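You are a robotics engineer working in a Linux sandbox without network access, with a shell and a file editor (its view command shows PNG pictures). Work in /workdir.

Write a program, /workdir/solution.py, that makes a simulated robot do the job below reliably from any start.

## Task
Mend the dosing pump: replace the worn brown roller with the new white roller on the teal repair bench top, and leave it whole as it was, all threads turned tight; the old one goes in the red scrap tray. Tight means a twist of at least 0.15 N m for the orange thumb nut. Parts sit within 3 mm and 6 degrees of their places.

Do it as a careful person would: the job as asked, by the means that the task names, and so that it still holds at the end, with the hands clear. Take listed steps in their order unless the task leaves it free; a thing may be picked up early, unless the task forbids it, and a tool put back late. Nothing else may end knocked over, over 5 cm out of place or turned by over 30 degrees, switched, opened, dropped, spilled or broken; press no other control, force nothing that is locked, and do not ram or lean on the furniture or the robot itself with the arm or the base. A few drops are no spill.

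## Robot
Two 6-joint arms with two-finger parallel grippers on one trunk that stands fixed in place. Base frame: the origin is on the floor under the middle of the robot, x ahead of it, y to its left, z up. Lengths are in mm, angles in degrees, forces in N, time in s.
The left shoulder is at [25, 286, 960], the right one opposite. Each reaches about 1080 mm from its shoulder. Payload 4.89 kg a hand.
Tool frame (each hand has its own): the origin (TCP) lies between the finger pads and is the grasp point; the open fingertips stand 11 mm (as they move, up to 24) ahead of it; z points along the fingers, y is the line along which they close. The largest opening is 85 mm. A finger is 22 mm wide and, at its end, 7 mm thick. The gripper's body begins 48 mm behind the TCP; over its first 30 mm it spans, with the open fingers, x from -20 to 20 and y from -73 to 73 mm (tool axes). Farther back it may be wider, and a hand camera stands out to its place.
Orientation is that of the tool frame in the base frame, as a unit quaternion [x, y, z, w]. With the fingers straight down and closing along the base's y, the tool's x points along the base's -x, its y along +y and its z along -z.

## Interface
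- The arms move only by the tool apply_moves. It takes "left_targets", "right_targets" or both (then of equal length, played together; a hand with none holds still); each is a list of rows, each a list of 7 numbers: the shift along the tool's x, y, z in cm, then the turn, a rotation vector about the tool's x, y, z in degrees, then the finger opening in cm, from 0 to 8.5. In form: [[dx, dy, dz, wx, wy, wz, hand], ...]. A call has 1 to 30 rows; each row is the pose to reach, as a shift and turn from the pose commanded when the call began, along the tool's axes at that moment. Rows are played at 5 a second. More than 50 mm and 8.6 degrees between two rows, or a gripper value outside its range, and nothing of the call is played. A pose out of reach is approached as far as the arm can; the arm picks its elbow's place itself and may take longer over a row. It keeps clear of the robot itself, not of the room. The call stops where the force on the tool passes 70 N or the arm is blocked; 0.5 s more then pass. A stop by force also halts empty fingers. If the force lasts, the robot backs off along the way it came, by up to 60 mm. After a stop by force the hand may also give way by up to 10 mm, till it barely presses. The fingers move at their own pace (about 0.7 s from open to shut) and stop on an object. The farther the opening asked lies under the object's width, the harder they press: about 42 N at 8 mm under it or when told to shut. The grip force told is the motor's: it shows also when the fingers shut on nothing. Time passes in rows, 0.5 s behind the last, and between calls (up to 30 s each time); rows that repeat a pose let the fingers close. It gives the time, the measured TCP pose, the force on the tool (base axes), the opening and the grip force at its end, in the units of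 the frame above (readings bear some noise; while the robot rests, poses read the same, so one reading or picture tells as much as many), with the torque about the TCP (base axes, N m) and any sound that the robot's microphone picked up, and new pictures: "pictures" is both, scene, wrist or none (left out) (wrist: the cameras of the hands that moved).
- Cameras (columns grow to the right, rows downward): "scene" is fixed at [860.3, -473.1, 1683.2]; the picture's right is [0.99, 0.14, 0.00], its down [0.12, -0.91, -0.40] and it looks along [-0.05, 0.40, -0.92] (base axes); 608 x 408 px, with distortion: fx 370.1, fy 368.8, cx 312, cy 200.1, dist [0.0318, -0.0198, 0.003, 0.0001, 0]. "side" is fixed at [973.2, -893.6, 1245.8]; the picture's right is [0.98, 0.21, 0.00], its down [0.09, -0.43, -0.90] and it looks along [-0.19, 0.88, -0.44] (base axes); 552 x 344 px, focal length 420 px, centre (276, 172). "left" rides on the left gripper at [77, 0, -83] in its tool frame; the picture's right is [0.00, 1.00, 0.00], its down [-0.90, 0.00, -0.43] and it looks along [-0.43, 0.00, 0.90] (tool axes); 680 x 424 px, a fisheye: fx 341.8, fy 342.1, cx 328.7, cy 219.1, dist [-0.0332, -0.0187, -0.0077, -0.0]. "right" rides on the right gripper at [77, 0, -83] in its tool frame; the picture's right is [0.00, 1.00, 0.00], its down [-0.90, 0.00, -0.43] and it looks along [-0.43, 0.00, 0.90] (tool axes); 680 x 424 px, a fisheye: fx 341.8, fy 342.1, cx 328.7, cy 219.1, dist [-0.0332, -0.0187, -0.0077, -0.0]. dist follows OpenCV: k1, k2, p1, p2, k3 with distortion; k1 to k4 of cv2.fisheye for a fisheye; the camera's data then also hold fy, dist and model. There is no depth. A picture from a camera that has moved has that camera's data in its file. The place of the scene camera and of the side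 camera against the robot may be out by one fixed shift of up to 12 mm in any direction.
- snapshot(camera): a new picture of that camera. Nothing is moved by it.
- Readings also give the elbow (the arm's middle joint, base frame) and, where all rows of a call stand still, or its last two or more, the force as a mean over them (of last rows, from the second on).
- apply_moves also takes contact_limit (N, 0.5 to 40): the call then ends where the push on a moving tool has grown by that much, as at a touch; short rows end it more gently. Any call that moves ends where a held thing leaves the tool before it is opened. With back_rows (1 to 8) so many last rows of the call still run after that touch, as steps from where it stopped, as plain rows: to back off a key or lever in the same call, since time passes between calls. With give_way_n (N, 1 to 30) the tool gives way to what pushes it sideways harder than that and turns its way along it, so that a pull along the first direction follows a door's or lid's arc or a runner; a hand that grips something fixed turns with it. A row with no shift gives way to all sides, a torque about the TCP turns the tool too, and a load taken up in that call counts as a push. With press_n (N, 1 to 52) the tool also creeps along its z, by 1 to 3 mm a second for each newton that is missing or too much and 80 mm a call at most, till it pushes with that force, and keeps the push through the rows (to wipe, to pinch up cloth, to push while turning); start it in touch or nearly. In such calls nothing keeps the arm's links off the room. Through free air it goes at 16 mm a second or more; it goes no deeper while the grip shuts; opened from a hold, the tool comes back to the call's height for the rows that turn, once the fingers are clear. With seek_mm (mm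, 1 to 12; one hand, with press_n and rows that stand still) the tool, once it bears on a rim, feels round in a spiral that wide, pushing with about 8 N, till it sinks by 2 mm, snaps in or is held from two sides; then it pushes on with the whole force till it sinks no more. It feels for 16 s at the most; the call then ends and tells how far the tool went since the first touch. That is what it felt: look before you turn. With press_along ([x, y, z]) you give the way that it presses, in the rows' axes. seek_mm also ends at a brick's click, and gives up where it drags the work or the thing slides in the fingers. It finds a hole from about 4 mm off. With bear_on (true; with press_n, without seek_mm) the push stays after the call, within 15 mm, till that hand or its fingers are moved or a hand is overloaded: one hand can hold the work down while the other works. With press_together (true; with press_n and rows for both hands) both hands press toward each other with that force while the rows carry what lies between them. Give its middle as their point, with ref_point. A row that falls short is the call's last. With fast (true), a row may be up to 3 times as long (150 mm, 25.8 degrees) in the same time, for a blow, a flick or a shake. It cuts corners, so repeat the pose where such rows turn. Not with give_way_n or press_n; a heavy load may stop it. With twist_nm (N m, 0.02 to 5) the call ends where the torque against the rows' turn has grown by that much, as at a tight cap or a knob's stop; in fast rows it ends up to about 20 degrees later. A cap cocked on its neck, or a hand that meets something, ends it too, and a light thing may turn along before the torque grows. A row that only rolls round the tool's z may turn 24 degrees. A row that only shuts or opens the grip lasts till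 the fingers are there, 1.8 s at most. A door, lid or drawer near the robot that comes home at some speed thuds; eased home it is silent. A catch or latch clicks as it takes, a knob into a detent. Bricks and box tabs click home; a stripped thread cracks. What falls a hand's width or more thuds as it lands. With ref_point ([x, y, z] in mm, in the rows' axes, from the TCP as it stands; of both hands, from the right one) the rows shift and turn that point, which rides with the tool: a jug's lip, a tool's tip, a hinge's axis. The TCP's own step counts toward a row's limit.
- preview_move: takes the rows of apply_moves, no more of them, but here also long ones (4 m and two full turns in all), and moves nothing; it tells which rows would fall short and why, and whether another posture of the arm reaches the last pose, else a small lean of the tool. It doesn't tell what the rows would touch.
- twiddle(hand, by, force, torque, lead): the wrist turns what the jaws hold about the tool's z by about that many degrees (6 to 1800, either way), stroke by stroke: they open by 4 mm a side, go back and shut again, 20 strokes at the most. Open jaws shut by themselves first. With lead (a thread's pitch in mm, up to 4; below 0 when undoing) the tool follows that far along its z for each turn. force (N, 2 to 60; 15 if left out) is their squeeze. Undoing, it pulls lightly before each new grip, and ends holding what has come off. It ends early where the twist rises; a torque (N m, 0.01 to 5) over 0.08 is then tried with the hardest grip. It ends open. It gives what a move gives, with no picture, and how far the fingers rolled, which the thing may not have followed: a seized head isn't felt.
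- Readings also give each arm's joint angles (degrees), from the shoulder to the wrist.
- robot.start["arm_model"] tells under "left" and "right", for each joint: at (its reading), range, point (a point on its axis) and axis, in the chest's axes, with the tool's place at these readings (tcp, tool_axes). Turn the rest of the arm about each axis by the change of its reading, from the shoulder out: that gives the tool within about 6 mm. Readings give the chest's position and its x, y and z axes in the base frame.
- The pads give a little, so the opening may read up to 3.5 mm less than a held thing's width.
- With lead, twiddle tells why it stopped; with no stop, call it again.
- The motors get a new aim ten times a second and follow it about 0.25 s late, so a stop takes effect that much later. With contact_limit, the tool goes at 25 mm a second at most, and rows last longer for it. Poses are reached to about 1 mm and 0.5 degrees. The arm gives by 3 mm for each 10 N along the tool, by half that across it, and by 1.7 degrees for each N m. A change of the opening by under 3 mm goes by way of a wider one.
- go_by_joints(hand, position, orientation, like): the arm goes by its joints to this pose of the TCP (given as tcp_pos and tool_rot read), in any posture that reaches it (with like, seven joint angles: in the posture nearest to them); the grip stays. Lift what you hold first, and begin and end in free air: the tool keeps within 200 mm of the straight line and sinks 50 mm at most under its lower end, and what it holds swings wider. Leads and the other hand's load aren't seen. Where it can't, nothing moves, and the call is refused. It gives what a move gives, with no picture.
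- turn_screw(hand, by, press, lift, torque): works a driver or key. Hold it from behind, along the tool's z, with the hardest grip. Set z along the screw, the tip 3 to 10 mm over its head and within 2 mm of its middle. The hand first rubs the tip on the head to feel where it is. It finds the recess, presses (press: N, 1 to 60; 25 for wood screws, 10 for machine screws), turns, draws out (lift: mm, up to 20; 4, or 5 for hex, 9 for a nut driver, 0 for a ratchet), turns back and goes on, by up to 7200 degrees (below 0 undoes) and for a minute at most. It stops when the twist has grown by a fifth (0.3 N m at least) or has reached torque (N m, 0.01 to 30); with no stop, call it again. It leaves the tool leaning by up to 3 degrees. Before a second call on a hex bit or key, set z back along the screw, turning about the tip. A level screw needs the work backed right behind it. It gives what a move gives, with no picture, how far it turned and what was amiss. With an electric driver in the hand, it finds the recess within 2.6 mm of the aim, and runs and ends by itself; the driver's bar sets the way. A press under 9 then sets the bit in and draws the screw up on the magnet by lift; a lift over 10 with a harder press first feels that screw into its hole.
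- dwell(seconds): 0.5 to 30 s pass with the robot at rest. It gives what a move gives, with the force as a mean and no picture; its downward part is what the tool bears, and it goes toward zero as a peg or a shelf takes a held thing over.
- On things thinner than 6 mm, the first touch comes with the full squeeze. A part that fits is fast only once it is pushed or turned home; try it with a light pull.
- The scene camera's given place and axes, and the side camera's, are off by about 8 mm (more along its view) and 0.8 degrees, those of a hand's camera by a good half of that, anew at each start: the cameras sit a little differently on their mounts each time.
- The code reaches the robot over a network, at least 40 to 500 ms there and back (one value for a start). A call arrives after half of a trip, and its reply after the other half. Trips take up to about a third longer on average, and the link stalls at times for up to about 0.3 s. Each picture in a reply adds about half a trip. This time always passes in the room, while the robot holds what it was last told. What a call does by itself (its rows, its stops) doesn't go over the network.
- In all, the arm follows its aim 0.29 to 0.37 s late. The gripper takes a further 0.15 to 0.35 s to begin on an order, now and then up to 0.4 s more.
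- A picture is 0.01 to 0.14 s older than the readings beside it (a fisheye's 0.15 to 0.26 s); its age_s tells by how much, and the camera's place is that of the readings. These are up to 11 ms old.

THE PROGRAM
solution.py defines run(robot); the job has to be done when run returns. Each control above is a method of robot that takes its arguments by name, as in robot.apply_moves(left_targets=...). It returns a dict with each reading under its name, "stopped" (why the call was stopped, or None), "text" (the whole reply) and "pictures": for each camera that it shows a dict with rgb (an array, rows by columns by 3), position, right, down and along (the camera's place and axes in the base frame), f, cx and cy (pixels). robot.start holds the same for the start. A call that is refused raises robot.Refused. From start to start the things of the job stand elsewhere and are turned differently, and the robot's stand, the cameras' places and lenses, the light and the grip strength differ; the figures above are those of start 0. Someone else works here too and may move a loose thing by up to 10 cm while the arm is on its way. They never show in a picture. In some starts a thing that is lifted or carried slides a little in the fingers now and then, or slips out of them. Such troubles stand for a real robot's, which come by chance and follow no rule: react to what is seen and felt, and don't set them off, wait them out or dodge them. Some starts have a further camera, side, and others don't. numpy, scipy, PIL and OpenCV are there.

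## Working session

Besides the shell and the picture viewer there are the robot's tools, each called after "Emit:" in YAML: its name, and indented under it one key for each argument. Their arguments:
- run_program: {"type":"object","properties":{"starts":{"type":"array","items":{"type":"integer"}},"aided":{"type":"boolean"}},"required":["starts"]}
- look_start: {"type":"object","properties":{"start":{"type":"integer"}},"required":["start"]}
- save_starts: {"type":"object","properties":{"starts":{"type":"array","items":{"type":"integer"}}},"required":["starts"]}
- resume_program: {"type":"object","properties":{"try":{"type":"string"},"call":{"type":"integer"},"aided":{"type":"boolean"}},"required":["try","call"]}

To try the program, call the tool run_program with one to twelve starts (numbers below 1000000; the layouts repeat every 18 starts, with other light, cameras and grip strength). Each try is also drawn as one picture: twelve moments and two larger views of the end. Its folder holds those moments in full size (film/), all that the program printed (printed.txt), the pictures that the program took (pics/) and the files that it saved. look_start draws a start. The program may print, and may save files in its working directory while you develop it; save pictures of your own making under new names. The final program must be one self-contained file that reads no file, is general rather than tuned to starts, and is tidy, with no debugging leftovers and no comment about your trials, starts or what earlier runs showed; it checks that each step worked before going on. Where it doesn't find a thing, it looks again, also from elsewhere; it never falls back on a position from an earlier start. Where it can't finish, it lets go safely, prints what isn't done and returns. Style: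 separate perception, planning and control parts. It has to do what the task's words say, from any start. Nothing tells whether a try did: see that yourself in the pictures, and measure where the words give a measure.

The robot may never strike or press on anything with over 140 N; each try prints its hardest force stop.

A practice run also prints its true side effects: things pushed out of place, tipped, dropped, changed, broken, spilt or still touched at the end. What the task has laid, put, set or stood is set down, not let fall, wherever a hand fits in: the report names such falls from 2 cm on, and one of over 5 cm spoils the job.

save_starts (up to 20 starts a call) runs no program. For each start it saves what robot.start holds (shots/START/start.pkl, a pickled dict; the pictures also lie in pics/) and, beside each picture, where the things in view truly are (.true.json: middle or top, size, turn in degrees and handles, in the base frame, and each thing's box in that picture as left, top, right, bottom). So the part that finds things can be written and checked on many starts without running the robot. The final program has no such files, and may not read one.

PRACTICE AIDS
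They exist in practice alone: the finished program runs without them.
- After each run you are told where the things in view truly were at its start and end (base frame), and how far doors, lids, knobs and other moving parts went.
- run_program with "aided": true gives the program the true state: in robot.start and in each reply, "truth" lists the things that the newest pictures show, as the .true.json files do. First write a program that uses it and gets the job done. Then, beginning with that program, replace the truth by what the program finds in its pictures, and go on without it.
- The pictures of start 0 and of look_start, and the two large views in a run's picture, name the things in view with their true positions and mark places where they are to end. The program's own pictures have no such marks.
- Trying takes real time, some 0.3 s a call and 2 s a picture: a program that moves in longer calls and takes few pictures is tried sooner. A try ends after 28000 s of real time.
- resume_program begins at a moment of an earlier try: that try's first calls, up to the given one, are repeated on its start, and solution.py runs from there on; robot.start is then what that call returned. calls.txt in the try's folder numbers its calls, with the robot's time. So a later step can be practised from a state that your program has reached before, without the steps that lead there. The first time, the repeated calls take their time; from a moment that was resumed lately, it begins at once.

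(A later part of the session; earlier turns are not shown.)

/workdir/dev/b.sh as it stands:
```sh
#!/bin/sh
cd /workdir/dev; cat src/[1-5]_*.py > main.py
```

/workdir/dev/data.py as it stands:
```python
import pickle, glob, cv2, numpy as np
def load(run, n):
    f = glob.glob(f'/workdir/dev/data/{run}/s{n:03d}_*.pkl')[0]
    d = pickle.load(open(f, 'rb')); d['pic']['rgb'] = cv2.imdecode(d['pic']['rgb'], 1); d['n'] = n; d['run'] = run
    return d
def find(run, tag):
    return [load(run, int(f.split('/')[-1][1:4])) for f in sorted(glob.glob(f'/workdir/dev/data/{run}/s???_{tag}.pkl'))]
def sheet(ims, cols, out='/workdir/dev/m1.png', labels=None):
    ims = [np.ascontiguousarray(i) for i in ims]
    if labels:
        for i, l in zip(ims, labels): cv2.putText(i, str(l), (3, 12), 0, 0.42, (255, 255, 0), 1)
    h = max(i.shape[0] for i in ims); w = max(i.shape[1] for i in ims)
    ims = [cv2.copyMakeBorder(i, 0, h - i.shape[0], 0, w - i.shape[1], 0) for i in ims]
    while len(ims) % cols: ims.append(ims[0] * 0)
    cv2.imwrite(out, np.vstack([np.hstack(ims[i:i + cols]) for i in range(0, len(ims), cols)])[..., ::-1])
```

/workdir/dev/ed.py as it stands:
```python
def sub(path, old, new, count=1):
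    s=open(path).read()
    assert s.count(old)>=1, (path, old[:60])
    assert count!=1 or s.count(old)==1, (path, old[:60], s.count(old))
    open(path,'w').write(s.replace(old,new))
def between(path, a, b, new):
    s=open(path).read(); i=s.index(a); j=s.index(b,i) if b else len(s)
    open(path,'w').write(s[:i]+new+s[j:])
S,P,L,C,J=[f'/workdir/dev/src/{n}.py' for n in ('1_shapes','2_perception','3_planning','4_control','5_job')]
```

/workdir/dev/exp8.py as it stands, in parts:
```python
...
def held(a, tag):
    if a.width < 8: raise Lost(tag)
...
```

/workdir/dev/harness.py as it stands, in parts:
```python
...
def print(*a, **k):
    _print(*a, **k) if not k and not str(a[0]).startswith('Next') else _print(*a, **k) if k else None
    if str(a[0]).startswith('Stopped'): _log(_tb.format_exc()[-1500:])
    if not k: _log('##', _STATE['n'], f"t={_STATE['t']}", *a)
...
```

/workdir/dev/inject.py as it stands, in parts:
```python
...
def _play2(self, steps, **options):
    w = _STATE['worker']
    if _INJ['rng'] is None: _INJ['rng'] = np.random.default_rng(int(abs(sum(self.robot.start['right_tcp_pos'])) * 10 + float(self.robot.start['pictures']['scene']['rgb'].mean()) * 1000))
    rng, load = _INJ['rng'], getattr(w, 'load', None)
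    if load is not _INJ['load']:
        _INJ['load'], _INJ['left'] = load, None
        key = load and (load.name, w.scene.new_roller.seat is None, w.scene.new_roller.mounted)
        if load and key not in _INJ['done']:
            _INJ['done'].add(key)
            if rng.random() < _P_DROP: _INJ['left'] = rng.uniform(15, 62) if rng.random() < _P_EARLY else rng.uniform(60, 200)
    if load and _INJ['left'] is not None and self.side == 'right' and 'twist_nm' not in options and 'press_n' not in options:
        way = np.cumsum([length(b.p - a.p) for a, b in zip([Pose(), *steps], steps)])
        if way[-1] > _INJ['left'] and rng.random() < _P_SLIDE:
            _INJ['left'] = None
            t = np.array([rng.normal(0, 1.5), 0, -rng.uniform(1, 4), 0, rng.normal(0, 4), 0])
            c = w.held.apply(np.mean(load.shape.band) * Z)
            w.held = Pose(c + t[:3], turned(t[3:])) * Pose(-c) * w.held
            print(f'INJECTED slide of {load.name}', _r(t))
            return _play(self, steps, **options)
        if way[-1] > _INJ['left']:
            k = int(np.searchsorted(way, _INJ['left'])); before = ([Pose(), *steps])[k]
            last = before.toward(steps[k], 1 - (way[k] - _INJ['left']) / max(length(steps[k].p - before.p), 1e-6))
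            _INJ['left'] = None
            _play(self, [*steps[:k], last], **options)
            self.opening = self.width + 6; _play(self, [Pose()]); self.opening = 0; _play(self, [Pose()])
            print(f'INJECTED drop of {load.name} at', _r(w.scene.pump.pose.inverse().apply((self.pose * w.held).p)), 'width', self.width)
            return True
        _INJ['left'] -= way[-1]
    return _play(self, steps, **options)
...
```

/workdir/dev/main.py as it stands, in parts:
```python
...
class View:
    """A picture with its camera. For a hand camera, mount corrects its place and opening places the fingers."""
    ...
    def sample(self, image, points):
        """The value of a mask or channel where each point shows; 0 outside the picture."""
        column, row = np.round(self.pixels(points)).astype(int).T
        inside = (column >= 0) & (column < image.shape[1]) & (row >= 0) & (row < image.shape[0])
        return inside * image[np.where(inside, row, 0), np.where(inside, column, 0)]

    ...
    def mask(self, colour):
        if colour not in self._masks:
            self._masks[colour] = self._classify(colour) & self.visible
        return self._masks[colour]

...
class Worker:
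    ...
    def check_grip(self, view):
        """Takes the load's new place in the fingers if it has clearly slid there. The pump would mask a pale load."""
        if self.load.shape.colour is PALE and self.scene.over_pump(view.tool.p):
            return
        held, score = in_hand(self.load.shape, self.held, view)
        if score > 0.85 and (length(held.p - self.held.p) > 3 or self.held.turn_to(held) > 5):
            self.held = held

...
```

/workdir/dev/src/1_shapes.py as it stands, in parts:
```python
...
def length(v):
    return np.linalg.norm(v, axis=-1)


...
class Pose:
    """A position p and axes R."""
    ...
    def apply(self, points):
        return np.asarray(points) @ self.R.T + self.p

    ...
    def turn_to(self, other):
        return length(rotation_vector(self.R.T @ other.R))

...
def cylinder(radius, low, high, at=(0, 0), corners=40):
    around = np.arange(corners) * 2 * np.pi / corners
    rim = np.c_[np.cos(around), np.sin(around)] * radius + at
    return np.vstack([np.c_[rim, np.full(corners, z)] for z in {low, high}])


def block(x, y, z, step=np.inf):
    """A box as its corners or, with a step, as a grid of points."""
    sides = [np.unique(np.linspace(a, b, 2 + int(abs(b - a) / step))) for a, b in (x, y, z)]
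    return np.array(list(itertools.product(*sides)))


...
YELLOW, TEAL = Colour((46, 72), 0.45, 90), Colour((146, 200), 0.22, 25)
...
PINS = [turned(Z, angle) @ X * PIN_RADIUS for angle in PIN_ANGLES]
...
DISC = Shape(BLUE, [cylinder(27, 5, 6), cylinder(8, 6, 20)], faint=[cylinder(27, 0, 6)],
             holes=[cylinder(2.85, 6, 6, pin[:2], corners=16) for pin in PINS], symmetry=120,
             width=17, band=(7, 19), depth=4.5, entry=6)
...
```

```bash
cd /workdir; for d in runs/018_*; do s=${d##*start}; mkdir -p dev/data/r18_$s; cp $d/s*.pkl $d/log.txt dev/data/r18_$s/; done; python dev/summ.py runs/018_* | cut -c1-330; for s in 1029 1050; do grep -B8 -A16 'was not where' runs/018_start$s/log.txt | grep -v dwell | cut -c1-220; echo; done
```

```text
== runs/018_start1000
 held off: ['rotor disc [-1.5, -0.5, -0.4] y0.2 t0.0/0', 'rotor disc [-1.6, -0.6, -0.2] y0.2 t0.2/0']
 seeks 0 insert [-0.0, -0.2, 0.6, 0.2, 0.3]
 tight [['0.18', '0.26', '0.27', '0.41'], ['0.23', '0.38']]
 stroke F [1.4 3.8 4. ] min match [0.91, 0.91, 0.93, 0.95, 0.96]
== runs/018_start1013
 held off: []
 seeks 0 insert [-0.2, -0.2, 0.7, 0.2, -0.1]
 tight [['0.16', '0.18', '0.35'], ['0.17', '0.27', '0.38']]
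 stroke F [3.  4.5 6.1] min match [0.88, 0.9, 0.95, 0.96, 0.96]
== runs/018_start1016
 held off: ['rotor disc [-1.1, -0.7, -0.2] y-0.2 t0.5/1']
 seeks 1 insert [0.1, -0.1, 0.5, 0.4, 0.3]
 tight [['0.19', '0.27', '0.2', '0.47'], ['0.16', '0.26', '0.32', '0.43']]
 stroke F [2.6 4.8 6.1] min match [0.89, 0.89, 0.91, 0.95, 0.95]
   125 t=277.9 apply (7, [-0.0, -0.0, -2.6, 0.0, 0.0, 0.0, 0.0] ... ] STOP stopped in row 7 (right hand): the held thing left the tool; the commanded pose is now the measured one
   ## 125 t=277.9 Trying again: the cover slipped out of the fi ... ## 125 t=277.9 Trying again: the cover slipped out of the fingers.
== runs/018_start1027
 held off: ['white roller [-0.9, -1.1, -0.4] y0.0 t0.0/0', 'rotor disc [-0.4, -0.9, -0.8] y5.5 t0.3/0', 'right thumb nut [-0.7, -1.1, -0.3] y0.0 t0.0/1']
 seeks 1 insert [0.0, -1.2, 0.5, -1.1, 0.6]
 tight [['0.15', '0.26', '0.3', '0.38'], ['0.3', '0.45']]
 stroke F [1.3 3.6 4.5] min match [0.89, 0.91, 0.96, 0.96, 0.97]
   109 t=259.5 apply (21, [-2.39, 12.31, 7.18, -0.24, -0.0, 128 ...  STOP stopped in row 21 (right hand): the held thing left the tool; the commanded pose is now the measured one
   ## 109 t=259.5 Trying again: the right thumb nut slipped out ... ## 109 t=259.5 Trying again: the right thumb nut slipped out of the fingers.
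== runs/018_start1029
 held off: []
 seeks 1 insert [-0.1, -0.2, 0.8, 0.3, 0.6]
 tight [['0.19', '0.28', '0.38'], ['0.24', '0.32', '0.42']]
 stroke F [3.1 4.7 5.8] min match [0.0, 0.92, 0.92, 0.95, 0.96]
   ## 194 t=393.1 Trying again: the rotor disc was not where it ... ## 194 t=393.1 Trying again: the rotor disc was not where it had been.
== runs/018_start1031
 held off: []
 seeks 3 insert [-0.0, 0.0, 0.6, 0.7, 0.0]
 tight [['0.19', '0.19', '0.34'], ['0.31', '0.41']]
 stroke F [3.5 6.5 6.9] min match [0.89, 0.91, 0.96, 0.96, 0.96]
== runs/018_start1039
 held off: []
 seeks 1 insert [-0.1, -0.3, 0.4, 0.0, 0.3]
 tight [['0.14', '0.2', '0.22', '0.33'], ['0.26', '0.4']]
 stroke F [2.4 4.6 5.6] min match [0.88, 0.9, 0.92, 0.95, 0.95]
== runs/018_start1050
 held off: []
 seeks 1 insert [-0.1, -0.7, -0.3, 0.5, 0.4]
 tight [['0.19', '0.23', '0.33', '0.38'], ['0.19', '0.26', '0.33', '0.4']]
 stroke F [2.9 4.4 6.1] min match [0.0, 0.82, 0.88, 0.89, 0.91]
   ## 198 t=472.3 Trying again: the rotor disc was not where it ... ## 198 t=472.3 Trying again: the rotor disc was not where it had been.
  < grasp ([716.7, -159.2, 772.5], [0.0, 0.0, -1.0], 33) cpu 0.2
  > take rotor disc [716.7, -159.2, 772.5] 33
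192 t=392.1 apply (8, [9.76, 12.17, 3.56, 0.11, 0.04, 4.09, 3.3])  -> [717.6, -157.0, 802.9] J7 -34.6 w 32.8 F [0.1, -0.1, -0.4] T [-0.01, 0.02, 0.01] 
194 snapshot right
  > confirm rotor disc 
    match (205, 250) 0.0
  < confirm False cpu 0.1
## 194 t=393.1 Trying again: the rotor disc was not where it had been.
  > search rotor disc
      ~  | pump [886.5, -151.0, 740.0] -45.23 bias [0.48, -0.19, -0.85]
195 t=395.5 apply (1, [0.23, -0.02, -2.0, 0.23, 0.34, 0.62, 8.5])  -> [715.9, -159.2, 822.8] J7 -34.0 w 85.2 F [0.2, 1.0, -0.2] T [-0.01, 0.01, 0.01] 
197 snapshot right
      ~  | pump [886.5, -151.0, 740.0] -45.23 bias [0.47, -0.15, -0.83]
198 t=400.6 apply (13, [-0.04, -0.01, -0.02, -0.18, -0.21, 75.0, 8.5])  -> [716.9, -159.3, 823.3] J7 40.9 w 85.2 F [0.4, -1.0, 0.2] T [0.04, 0.01, 0.0] 
200 snapshot right
  > recognise rotor disc 
    match (205, 250) 1.0
    match (205, 250) 1.0
  < recognise ([678.8, -103.7, 740.0], [-0.0, -0.0, 1.0]) cpu 6.1
      ~  | pump [886.5, -151.0, 740.0] -45.23 bias [0.47, -0.14, -0.82]
201 t=411.8 apply (12, [6.14, 2.89, 0.26, 0.09, -0.23, -74.9, 8.5])  -> [678.5, -103.5, 819.5] J7 -28.6 w 85.2 F [0.4, 0.0, 0.7] T [0.0, -0.01, -0.01] 

  < grasp ([716.4, -159.2, 772.4], [0.0, 0.0, -1.0], 33) cpu 0.3
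  > take rotor disc [716.4, -159.2, 772.4] 33
196 t=470.9 apply (8, [10.43, 11.85, 3.76, 0.3, -0.12, 1.38, 3.3])  -> [715.5, -158.3, 801.6] J7 -34.5 w 32.8 F [0.0, -0.4, 0.0] T [0.03, 0.03, -0.01] 
198 snapshot right
  > confirm rotor disc 
    match (205, 250) 0.0
  < confirm False cpu 0.1
## 198 t=472.3 Trying again: the rotor disc was not where it had been.
  > search rotor disc
      ~  | pump [886.2, -150.2, 739.9] -44.94 bias [0.07, 0.5, -0.73]
199 t=475.6 apply (1, [0.02, -0.15, -2.1, -0.09, 0.21, 0.12, 8.5])  -> [716.5, -159.0, 821.9] J7 -34.3 w 85.4 F [0.0, 0.6, 0.0] T [-0.01, 0.02, -0.02] 
201 snapshot right
      ~  | pump [886.2, -150.2, 739.9] -44.94 bias [0.06, 0.54, -0.69]
202 t=481.8 apply (13, [0.06, -0.04, -0.07, -0.39, -0.02, 75.12, 8.5])  -> [716.8, -160.9, 822.9] J7 40.4 w 85.4 F [0.2, 0.4, -0.4] T [0.01, 0.0, -0.02] 
204 snapshot right
  > recognise rotor disc 
    match (205, 250) 1.0
    match (205, 250) 1.0
  < recognise ([671.7, -214.8, 739.9], [0.0, 0.0, 1.0]) cpu 5.8
      ~  | pump [886.2, -150.2, 739.9] -44.94 bias [0.09, 0.5, -0.7]
205 t=494.4 apply (14, [1.22, -6.96, 0.23, -0.0, -0.0, -74.85, 8.5])  -> [671.6, -215.8, 818.9] J7 -38.4 w 85.4 F [-0.8, -0.7, -0.7] T [-0.04, 0.03, 0.02] 
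```

```bash
cd /workdir; grep -n -E 'disc.*yaw -?[3-9]\.' runs/018_start1027/log.txt | cut -c1-200 | head; grep -A62 '> put_on rotor disc' runs/018_start1027/log.txt | grep -v dwell | cut -c1-230; grep -A30 'slipped' runs/018_start1016/log.txt | grep -v dwell| cut -c1-200
```

```text
381:      ~ HELD rotor disc err [-0.4, -0.9, -0.8] yaw 5.5 tilt 0.3/0; white roller err [-0.5, -0.6, -0.4] yaw 0.0 tilt 0.0/0 | pump [885.9, -151.2, 739.5] -44.97 bias [-0.2, -0.25, -0.93]
  > put_on rotor disc
  > grasp rotor disc 
  < grasp ([716.2, -145.3, 772.0], [0.0, 0.0, -1.0], 33) cpu 0.2
  > take rotor disc [716.2, -145.3, 772.0] 33
192 t=412.0 apply (7, [9.97, 12.19, 3.77, 0.04, -0.11, -1.02, 3.3])  -> [716.6, -145.1, 799.9] J7 -32.6 w 32.8 F [0.3, 0.5, -0.6] T [0.01, -0.01, -0.01] 
194 snapshot right
  > confirm rotor disc 
    match (205, 250) 1.0
  < confirm True cpu 0.1
      ~ rotor disc err [-0.6, -1.1, -0.5] yaw -0.1 tilt 0.0/0 | pump [885.9, -151.3, 739.5] -45.01 bias [-0.16, -0.32, -0.81]
195 t=415.0 apply (4, [-0.01, 0.03, 1.79, 0.0, 0.0, 0.0, 3.3]) {'contact_limit': 6} -> [717.1, -144.3, 781.8] J7 -32.6 w 32.8 F [0.3, 0.7, 1.0] T [0.01, -0.01, 0.04] 
196 t=416.4 apply (3, [0.08, 0.0, 0.6, 0.0, 0.0, 0.0, 3.3]) {'contact_limit': 6} -> [716.6, -145.5, 776.2] J7 -32.6 w 32.8 F [-0.5, 0.0, -0.1] T [-0.01, 0.01, -0.01] 
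197 t=417.6 apply (2, [-0.04, 0.05, 0.34, 0.0, 0.0, 0.0, 3.3]) {'contact_limit': 6} -> [715.6, -145.0, 772.9] J7 -32.6 w 32.8 F [-0.5, -0.3, 0.1] T [0.03, 0.0, 0.0] 
198 t=419.0 apply (1, [0.0, 0.0, 0.0, 0.0, 0.0, 0.0, 0.0])  -> [715.6, -145.0, 773.0] J7 -33.1 w 18.2 F [-0.2, 0.0, 0.5] T [-0.04, -0.02, -0.02] 
200 snapshot right
  > confirm rotor disc 
    match (205, 250) 0.97
  < confirm True cpu 0.1
  > lift 11
      ~ HELD rotor disc err [-1.0, -0.8, -0.5] yaw -0.1 tilt 0.0/0 | pump [885.9, -151.3, 739.5] -45.01 bias [-0.15, -0.29, -0.86]
201 t=421.8 apply (3, [-0.0, -0.0, -1.1, 0.0, 0.0, 0.0, 0.0]) {'contact_limit': 8} -> [715.8, -144.3, 783.4] J7 -33.0 w 18.2 F [-0.3, -0.5, -0.5] T [0.04, -0.01, 0.02] 
  > insert
203 snapshot right
  > check_grip 
    match (205, 250) 0.97
    in_hand [-0.6, -0.1, 0.9] [-0.0, -0.5, -0.7]
      ~ HELD rotor disc err [-0.8, -1.0, -1.0] yaw -0.1 tilt 0.0/0 | pump [885.9, -151.3, 739.5] -45.01 bias [-0.16, -0.26, -0.88]
204 t=427.8 apply (13, [-11.49, -12.53, -6.62, -0.0, -0.0, -0.11, 0.0])  -> [886.1, -153.2, 850.6] J7 -35.7 w 18.2 F [-0.3, 0.2, -0.1] T [0.0, 0.02, 0.01] 
206 snapshot right
  > track_pump 
  < track_pump True cpu 0.2
  > check_grip 
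    match (205, 250) 0.99
    in_hand [-0.3, -0.1, 0.5] [0.0, -0.1, 3.6]
      ~ HELD rotor disc err [-0.4, -0.9, -0.8] yaw 5.5 tilt 0.3/0; white roller err [-0.5, -0.6, -0.4] yaw 0.0 tilt 0.0/0 | pump [885.9, -151.2, 739.5] -44.97 bias [-0.2, -0.25, -0.93]
207 t=430.9 apply (1, [-0.08, 0.16, 0.17, -0.13, 0.32, -0.61, 0.0]) {'contact_limit': 4} -> [885.3, -151.7, 848.6] J7 -36.1 w 18.2 F [-0.2, 0.1, -1.7] T [0.02, 0.02, -0.05] 
208 t=432.1 apply (2, [-0.05, -0.01, 0.55, 0.0, 0.0, 0.0, 0.0]) {'contact_limit': 4} -> [885.6, -150.8, 842.6] J7 -36.0 w 18.2 F [-0.7, 0.6, -1.7] T [-0.02, 0.02, 0.02] 
209 t=433.3 apply (2, [0.04, -0.06, 0.25, 0.0, 0.0, 0.0, 0.0]) {'contact_limit': 4} -> [885.5, -151.3, 840.8] J7 -36.1 w 18.2 F [0.0, -0.5, -1.6] T [0.01, 0.01, 0.01] 
210 t=435.1 apply (8, [-0.01, -0.0, 1.17, 0.0, 0.0, 0.0, 0.0]) {'contact_limit': 4} -> [885.1, -151.8, 836.4] J7 -36.1 w 18.2 F [0.0, -0.4, 0.0] T [0.0, 0.03, 0.04] STOP stopped in row 6 (right hand): the force on the tool changed
211 t=436.7 apply (4, [0.0, 0.0, 0.0, 0.0, 0.0, 0.0, 0.0]) {'press_n': 8, 'press_along': [-0.0, -0.0, 1.0]} -> [885.4, -151.9, 836.1] J7 -36.5 w 18.2 F [-3.1, -1.0, 6.4] T [0.06, 0.1, 0.07] 
212 t=438.1 apply (5, [-0.0, -0.0, 0.7, 0.0, 0.0, 0.0, 0.0]) {'contact_limit': 4} -> [885.4, -151.9, 836.0] J7 -36.7 w 18.2 F [0.0, -0.3, 1.1] T [-0.02, 0.0, 0.04] STOP stopped in row 4 (right hand): the force on the tool changed 
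213 t=448.1 apply (4, [0.0, 0.0, 0.0, 0.0, 0.0, 0.0, 0.0]) {'press_n': 8, 'press_along': [-0.0, -0.01, 1.0], 'seek_mm': 4} -> [884.3, -152.2, 830.9] J7 -38.2 w 18.2 F [2.1, 1.2, 0.4] T [0.01, 0.01, 0.0] STOP stopped in row 4 (righ
  < insert -1.1682904698220682 cpu 2.3
  > release
214 t=449.5 apply (1, [0.0, 0.0, 0.0, 0.0, 0.0, 0.0, 2.72])  -> [884.3, -152.1, 830.9] J7 -38.2 w 27.5 F [-0.1, -0.1, 0.2] T [-0.01, -0.01, 0.0] 
215 t=450.9 apply (3, [-0.02, -0.02, -3.0, 0.0, 0.0, 0.0, 2.72])  -> [884.1, -152.1, 861.4] J7 -38.2 w 27.5 F [-0.8, 0.1, 0.2] T [-0.04, -0.01, 0.03] 
  > check_seated rotor disc
217 snapshot right
  > track_pump 
  < track_pump True cpu 0.1
    match (205, 250) 1.0
  > put_on cover
  > grasp cover 
  < grasp ([793.1, -242.5, 761.4], [-0.0, -0.0, -1.0], 72) cpu 0.2
  > take cover [793.1, -242.5, 761.4] 72
      ~ rotor disc err [0.8, -0.2, -0.5] yaw 0.1 tilt 0.0/0; white roller err [-0.5, -0.6, -0.4] yaw 0.0 tilt 0.0/0 | pump [885.8, -151.2, 739.5] -44.99 bias [-0.15, -0.3, -0.95]
218 t=457.9 apply (15, [12.82, 0.59, 6.98, 0.08, 0.52, 92.83, 7.2])  -> [793.9, -243.5, 790.9] J7 49.0 w 72.5 F [0.2, -0.3, 0.1] T [0.02, -0.02, -0.04] 
## 125 t=277.9 Trying again: the cover slipped out of the fingers.
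  > search cover
  > height_above_seat cover
126 t=282.1 apply (15, [0.02, -0.21, -2.38, -0.12, -0.05, -90.22, 3.0])  -> [886.0, -150.4, 874.3] J7 -36.0 w 30.1 F [-0.1, 0.8, -1.1] T [-0.02, 0.05, -0.01] 
127 t=288.4 apply (27, [0.02, -0.04, 4.05, 0.0, 0.0, 0.0, 3.0]) {'contact_limit': 6} -> [886.6, -150.8, 837.7] J7 -35.9 w 30.1 F [0.7, 0.7, 1.0] T [-0.01, 0.02, 0.01] STOP stopped in row 27 (right han
128 t=289.9 apply (4, [0.01, 0.02, -3.61, -0.04, 0.11, 0.05, 3.0])  -> [886.1, -152.2, 873.1] J7 -36.0 w 30.1 F [-0.2, -0.1, -0.3] T [0.0, 0.01, -0.04] 
  < height_above_seat -0.13494455725947319 cpu 0.5
  > grasp cover 
  < grasp ([886.3, -151.1, 826.6], [0.0, -0.0, -1.0], 72) cpu 0.2
  > take cover [886.3, -151.1, 826.6] 72
129 t=294.9 apply (15, [-0.11, 0.09, 1.78, 0.1, 0.24, 90.05, 7.2])  -> [886.4, -149.2, 854.8] J7 54.3 w 72.6 F [0.2, 0.3, -0.4] T [0.01, -0.01, -0.01] 
131 snapshot right
  > track_pump 
  < track_pump True cpu 0.2
      ~ cover err [-0.4, -0.1, -0.8] yaw 0.1 tilt 0.0/0; rotor disc err [0.6, -0.1, -0.3] yaw 0.1 tilt 0.0/0 | pump [886.6, -151.1, 739.7] -44.87 bias [0.09, -0.32, -0.75]
132 t=298.0 apply (4, [-0.11, -0.08, 1.86, 0.0, 0.0, 0.0, 7.2]) {'contact_limit': 6} -> [886.1, -150.6, 837.5] J7 54.1 w 72.6 F [-0.1, 0.1, -0.3] T [0.0, 0.0, -0.01] 
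133 t=299.3 apply (3, [-0.04, 0.03, 0.72, 0.0, 0.0, 0.0, 7.2]) {'contact_limit': 6} -> [886.7, -151.2, 830.0] J7 54.1 w 72.6 F [-1.0, -1.2, -0.3] T [0.0, 0.03, 0.01] 
134 t=300.4 apply (2, [0.04, 0.03, 0.27, 0.0, 0.0, 0.0, 7.2]) {'contact_limit': 6} -> [886.6, -151.1, 827.3] J7 54.1 w 72.6 F [-0.6, 0.7, 0.2] T [-0.02, 0.02, 0.01] 
135 t=302.5 apply (1, [0.0, 0.0, 0.0, 0.0, 0.0, 0.0, 0.0])  -> [886.6, -151.0, 827.4] J7 54.1 w 56.1 F [-0.3, -0.1, 0.3] T [0.05, 0.06, 0.05] 
  > lift 26
136 t=304.6 apply (7, [-0.0, -0.0, -2.6, 0.0, 0.0, 0.0, 0.0]) {'contact_limit': 8} -> [886.7, -150.9, 852.9] J7 54.1 w 56.1 F [-0.2, 0.2, -1.8] T [-0.02, 0.0, 0.04] 
  > park
137 t=308.5 apply (11, [-1.06, -13.99, 6.87, -0.11, 0.04, -0.06, 0.0])  -> [795.8, -257.6, 785.5] J7 47.2 w 56.1 F [-0.2, -0.3, -0.3] T [0.0, 0.0, 0.0] 
  > lower [795.4, -257.9, 761.8]
138 t=310.2 apply (5, [0.04, -0.02, 1.8, 0.0, 0.0, 0.0, 0.0]) {'contact_limit': 3} -> [793.7, -256.5, 767.4] J7 47.3 w 56.1 F [-0.5, 0.1, -1.4] T [-0.01, 0.01, 0.0] 
139 t=312.2 apply (13, [-0.19, 0.06, 1.49, 0.0, 0.0, 0.0, 0.0]) {'contact_limit': 2.5} -> [795.3, -257.3, 761.9] J7 47.2 w 56.1 F [0.2, 0.3, -0.5] T [0.03, 0.03, 0.02] STOP stopped in row 7 (right han
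  < lower -0.6031939199596081 cpu 0.0
  > release
140 t=313.5 apply (1, [0.0, 0.0, 0.0, 0.0, 0.0, 0.0, 6.81])  -> [795.4, -257.3, 761.9] J7 47.2 w 68.5 F [0.8, 0.7, 0.2] T [-0.02, 0.02, 0.01] 
141 t=314.8 apply (3, [-0.0, -0.01, -3.0, 0.0, 0.0, 0.0, 6.81])  -> [795.7, -258.0, 791.5] J7 47.1 w 68.5 F [0.3, 0.4, -0.2] T [0.02, -0.01, 0.02] 
```

```bash
cd /workdir/dev; python - <<'E'
from ed import *
sub(C,'''        if score > 0.85 and (length(held.p - self.held.p) > 3 or self.held.turn_to(held) > 5):
''','''        least_turn = 2.5 if self.load.shape is DISC else 5
        if score > 0.85 and (length(held.p - self.held.p) > 3 or self.held.turn_to(held) > least_turn):
''')
E
./b.sh; for f in data/r1[12348]_*/log.txt; do grep -E 'INJECTED drop|slipped out|< recognise|< height_above|Stopped|mended' $f | awk -v f=$f '/slipped/{on=1; if(!inj) print f, "NATURAL", $0; inj=0; next} /INJECTED/{printf "%s %s\n", f, $0; inj=1; next} on&&/recognise \(|height_above/{print "        ", $0; if($0!~/None/) on=0; next} /Stopped/{print "     ", substr($0,1,110)}'; done | sed 's#data/##; s#/log.txt##; s/## [0-9]* t=[0-9.]* //; s/INJECTED drop of//; s/width.*//; s/cpu.*//' | grep -A2 -E 'cover|disc|white|NATURAL' | grep -v '^--' | cut -c1-130
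```

```text
r11_22  cover at [0.5, -0.3, 86.7] 
           < height_above_seat 0.16086599873324303 
r11_22  rotor disc at [0.5, -0.4, 65.1] 
r11_22  worn roller at [0.2, -19.0, 63.0] 
           < recognise ([836.4, -270.3, 771.9], [0.0, -0.0, 1.0]) 
r11_22  white roller at [-231.6, -18.4, 36.0] 
           < recognise ([673.0, -106.2, 739.5], [0.0, 0.0, 1.0]) 
r11_22  cover at [9.9, -139.6, 36.6] 
           < recognise ([758.3, -362.7, 739.5], [-0.0, -0.0, 1.0]) 
r11_22  left thumb nut at [-119.2, -41.6, 11.1] 
r11_23  rotor disc at [0.3, 0.8, 69.9] 
           < recognise ([886.5, -151.8, 797.1], [0.0, -0.0, 1.0]) 
r11_23  cover at [1.0, -130.7, 32.5] 
           < recognise ([793.7, -244.9, 739.5], [-0.0, -0.0, 1.0]) 
r11_23  left thumb nut at [-118.2, -39.8, 38.5] 
r11_24  rotor disc at [0.0, 1.1, 69.0] 
           < recognise ([885.9, -150.8, 797.3], [-0.01, -0.0, 1.0]) 
r11_24  worn roller at [-0.3, -19.8, 41.6] 
r11_24  rotor disc at [-114.1, -129.3, 29.9] 
           < recognise ([714.3, -160.5, 739.6], [0.0, 0.0, 1.0]) 
r11_25  cover at [1.3, 1.1, 88.1] 
           < height_above_seat -0.036701899784134184 
r11_25  worn roller at [-0.4, -18.5, 56.3] 
r11_25  white roller at [-72.0, -9.0, 99.8] 
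           < recognise ([703.2, 91.6, 748.3], [-0.52, 0.86, 0.02]) 
r11_25  rotor disc at [-112.1, -125.1, 31.3] 
           < recognise ([719.6, -161.0, 740.1], [0.0, -0.0, 1.0]) 
r11_25  cover at [-0.3, -0.9, 76.5] 
           < height_above_seat -0.43931190450882696 
r11_25  left thumb nut at [-139.4, -61.8, 29.2] 
r11_25 NATURAL Trying again: the left thumb nut slipped out of the fingers.
r12_26  right thumb nut at [55.0, -0.1, 97.8] 
           < recognise ([925.3, -190.7, 819.3], [-0.0, -0.0, 1.0]) 
r12_26  cover at [0.2, 0.1, 96.4] 
           < height_above_seat 0.25919032115143636 
r12_26  rotor disc at [-90.0, -96.2, 49.3] 
           < recognise ([748.9, -150.0, 739.4], [-0.0, -0.0, 1.0]) 
r12_26 NATURAL Trying again: the right thumb nut slipped out of the fingers.
           < recognise ([888.3, -309.3, 739.4], [-0.0, 0.0, 1.0]) 
r12_27  left thumb nut at [-57.1, -0.8, 100.5] 
r12_27  white roller at [1.4, -18.4, 79.6] 
           < height_above_seat -0.2041613104033786 
r12_27  cover at [9.4, -139.7, 15.3] 
           < recognise ([793.7, -257.0, 739.4], [0.0, 0.0, 1.0]) 
r12_27  left thumb nut at [-119.6, -41.5, 29.0] 
r12_28  cover at [2.1, -18.4, 106.6] 
           < height_above_seat None 
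           < recognise ([795.1, -226.2, 739.7], [0.0, 0.0, 1.0]) 
r12_29  cover at [10.7, -139.6, 1.5] 
r12_29  rotor disc at [-2.8, -3.2, 86.3] 
           < recognise ([882.0, -151.2, 803.0], [0.0, 0.0, 1.0]) 
r12_29  worn roller at [0.1, -18.8, 61.7] 
r12_29  white roller at [-70.7, 7.5, 98.7] 
           < recognise ([801.5, -2.9, 749.3], [-0.55, 0.84, 0.0]) 
r12_29  rotor disc at [-31.9, -34.9, 96.6] 
           < recognise ([832.4, -198.7, 753.1], [-0.38, -0.4, 0.83]) 
r12_29  cover at [10.1, -138.7, 37.3] 
           < recognise ([797.0, -254.9, 739.5], [0.0, 0.0, 1.0]) 
r13_30  left thumb nut at [-77.8, -14.4, 97.3] 
r13_30  white roller at [-276.0, -60.0, 21.9] 
           < recognise ([649.5, 3.1, 739.4], [-0.0, -0.0, 1.0]) 
r13_30  rotor disc at [-114.6, -125.2, 25.3] 
           < recognise ([717.1, -157.5, 739.4], [0.0, -0.0, 1.0]) 
r13_30  cover at [8.6, -131.7, 43.0] 
           < recognise ([798.9, -249.8, 739.4], [0.0, 0.0, 1.0]) 
r13_30  right thumb nut at [112.7, -103.5, 40.5] 
r13_31  cover at [0.6, 0.3, 100.6] 
           < height_above_seat 0.2897832488466747 
r13_31  rotor disc at [0.2, 0.2, 79.4] 
           < recognise ([885.6, -151.1, 797.4], [-0.0, -0.0, 1.0]) 
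r13_31  worn roller at [43.2, -9.1, 99.9] 
r13_31 NATURAL Trying again: the worn roller slipped out of the fingers.
           < recognise ([753.6, -348.4, 749.4], [0.83, 0.56, 0.0]) 
r13_31  rotor disc at [-103.5, -113.8, 42.8] 
           < recognise ([732.2, -157.9, 739.5], [0.0, -0.0, 1.0]) 
r13_31  cover at [11.2, -132.6, 41.7] 
           < recognise ([796.7, -254.9, 739.5], [0.0, 0.0, 1.0]) 
r13_31  left thumb nut at [-99.0, 11.2, 55.2] 
r13_32  cover at [10.7, -125.2, 47.4] 
           < recognise ([803.7, -248.7, 739.6], [0.0, 0.0, 1.0]) 
r13_32  rotor disc at [-5.3, -7.2, 91.1] 
           < recognise ([876.8, -152.4, 803.5], [-0.0, 0.0, 1.0]) 
r13_32  worn roller at [0.3, -18.6, 51.1] 
r13_32  rotor disc at [-115.4, -124.7, 25.7] 
           < recognise ([718.0, -158.5, 739.6], [-0.0, 0.0, 1.0]) 
r13_32  cover at [-0.2, -7.3, 109.4] 
           < height_above_seat None 
           < recognise ([806.7, -229.5, 739.6], [-0.0, 0.0, 1.0]) 
r13_33  cover at [0.8, 0.3, 79.3] 
           < height_above_seat -0.3932737058260045 
r13_33  rotor disc at [-17.7, -20.5, 102.2] 
           < recognise ([859.3, -221.1, 794.3], [-0.43, 0.16, 0.89]) 
r13_33  worn roller at [11.6, -21.3, 86.4] 
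r14_39 NATURAL Trying again: the white roller slipped out of the fingers.
           < recognise ([716.6, -81.6, 739.8], [0.0, 0.0, 1.0]) 
r14_39 NATURAL Trying again: the left thumb nut slipped out of the fingers.
           < recognise ([779.0, -96.0, 739.8], [-0.0, -0.0, 1.0]) 
r18_1016 NATURAL Trying again: the cover slipped out of the fingers.
           < height_above_seat -0.13494455725947319 
r18_1027 NATURAL Trying again: the right thumb nut slipped out of the fingers.
           < recognise ([894.9, -294.3, 739.5], [-0.0, -0.0, 1.0]) 
```

```bash
cd /workdir/dev; cat > y1.py <<'E'
from data import *; from vis import *
import re,os
ims=[]
for run in ('r14_34','r14_40','r18_1029','r18_1039','r18_1013','r18_1050'):
    L=open(f'data/{run}/log.txt').read().split('\n')
    i=next(i for i,l in enumerate(L) if '> scrap_worn' in l)
    n=next(int(l.split()[0]) for l in L[i:] if 'snapshot' in l)
    d=load(run,n); v=View(d['pic'],d['mount'],d['w'])
    im=np.clip(v.rgb,0,255).astype(np.uint8)[0:330,130:530]
    h,s,b=cv2.split(v.hsv); tb=np.median(b[v.mask(TEAL)])
    pump=Pose(*d['pump'])
    def at(p): return [round(float(x),2) for x in np.median(np.array([v.sample(c,pump.apply(p)) for c in (s,b/tb)]),axis=1)]
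    print(run,n,'teal',round(tb),'rollertop',at(cylinder(6.5,59,59,PINS[1][:2])),at(cylinder(6.5,59,59,PINS[2][:2])),'deck',at(block((-20,20),(-44,-34),(28,28),4)),'post',at(block((-64,-48),(-25,25),(65,65),4)),'housing',at(block((-60,0),(62,70),(51,51),4)))
    ims.append(im[::-1,::-1])
sheet(ims,3)
E
python y1.py
```

```text
Traceback (most recent call last):
  File "/workdir/dev/y1.py", line 6, in <module>
    i=next(i for i,l in enumerate(L) if '> scrap_worn' in l)
StopIteration
```

View /workdir/dev/m1.png

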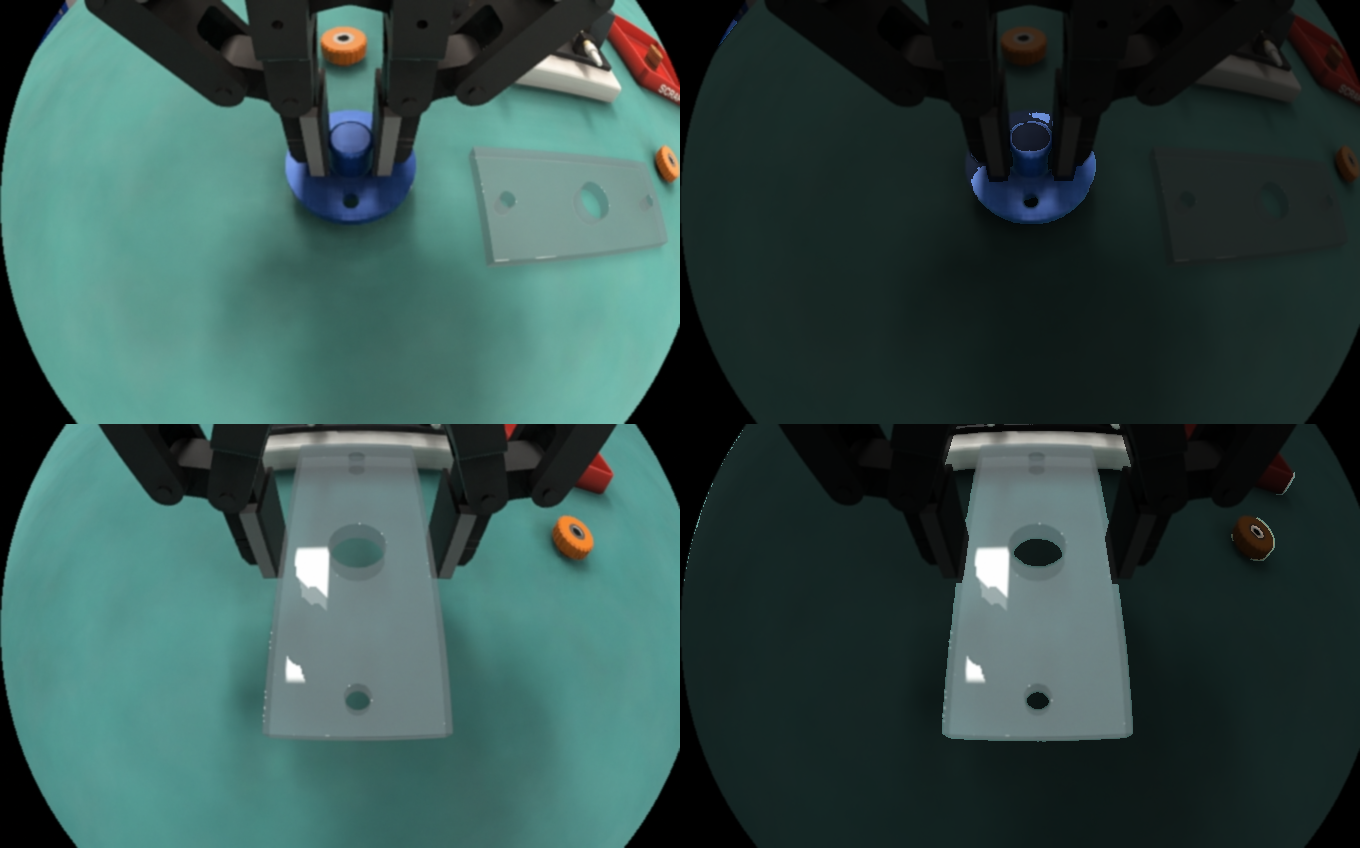

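```bash
cd /workdir/dev; python - <<'E'
from ed import *
sub('y1.py',"""    i=next(i for i,l in enumerate(L) if '> scrap_worn' in l)
    n=next(int(l.split()[0]) for l in L[i:] if 'snapshot' in l)
""","""    i=next(i for i,l in enumerate(L) if '> grasp worn' in l)
    n=next(int(l.split()[0]) for l in L[i::-1] if 'snapshot' in l)
""")
E
python y1.py
```

```text
r14_34 152 teal 203 rollertop [0.0, 1.26] [0.0, 1.25] deck [0.18, 0.46] post [0.19, 0.71] housing [0.0, 1.25]
r14_40 153 teal 158 rollertop [0.05, 1.42] [0.01, 1.41] deck [0.09, 0.45] post [0.07, 0.72] housing [0.05, 1.41]
r18_1029 153 teal 192 rollertop [0.05, 1.33] [0.02, 1.33] deck [0.17, 0.48] post [0.14, 0.67] housing [0.07, 1.33]
r18_1039 153 teal 153 rollertop [0.05, 1.4] [0.05, 1.5] deck [0.16, 0.44] post [0.16, 0.62] housing [0.05, 1.42]
r18_1013 152 teal 180 rollertop [0.01, 1.42] [0.0, 1.42] deck [0.1, 0.45] post [0.11, 0.67] housing [0.02, 1.42]
r18_1050 154 teal 146 rollertop [0.08, 1.47] [0.06, 1.55] deck [0.02, 0.42] post [0.02, 0.6] housing [0.07, 1.43]
```

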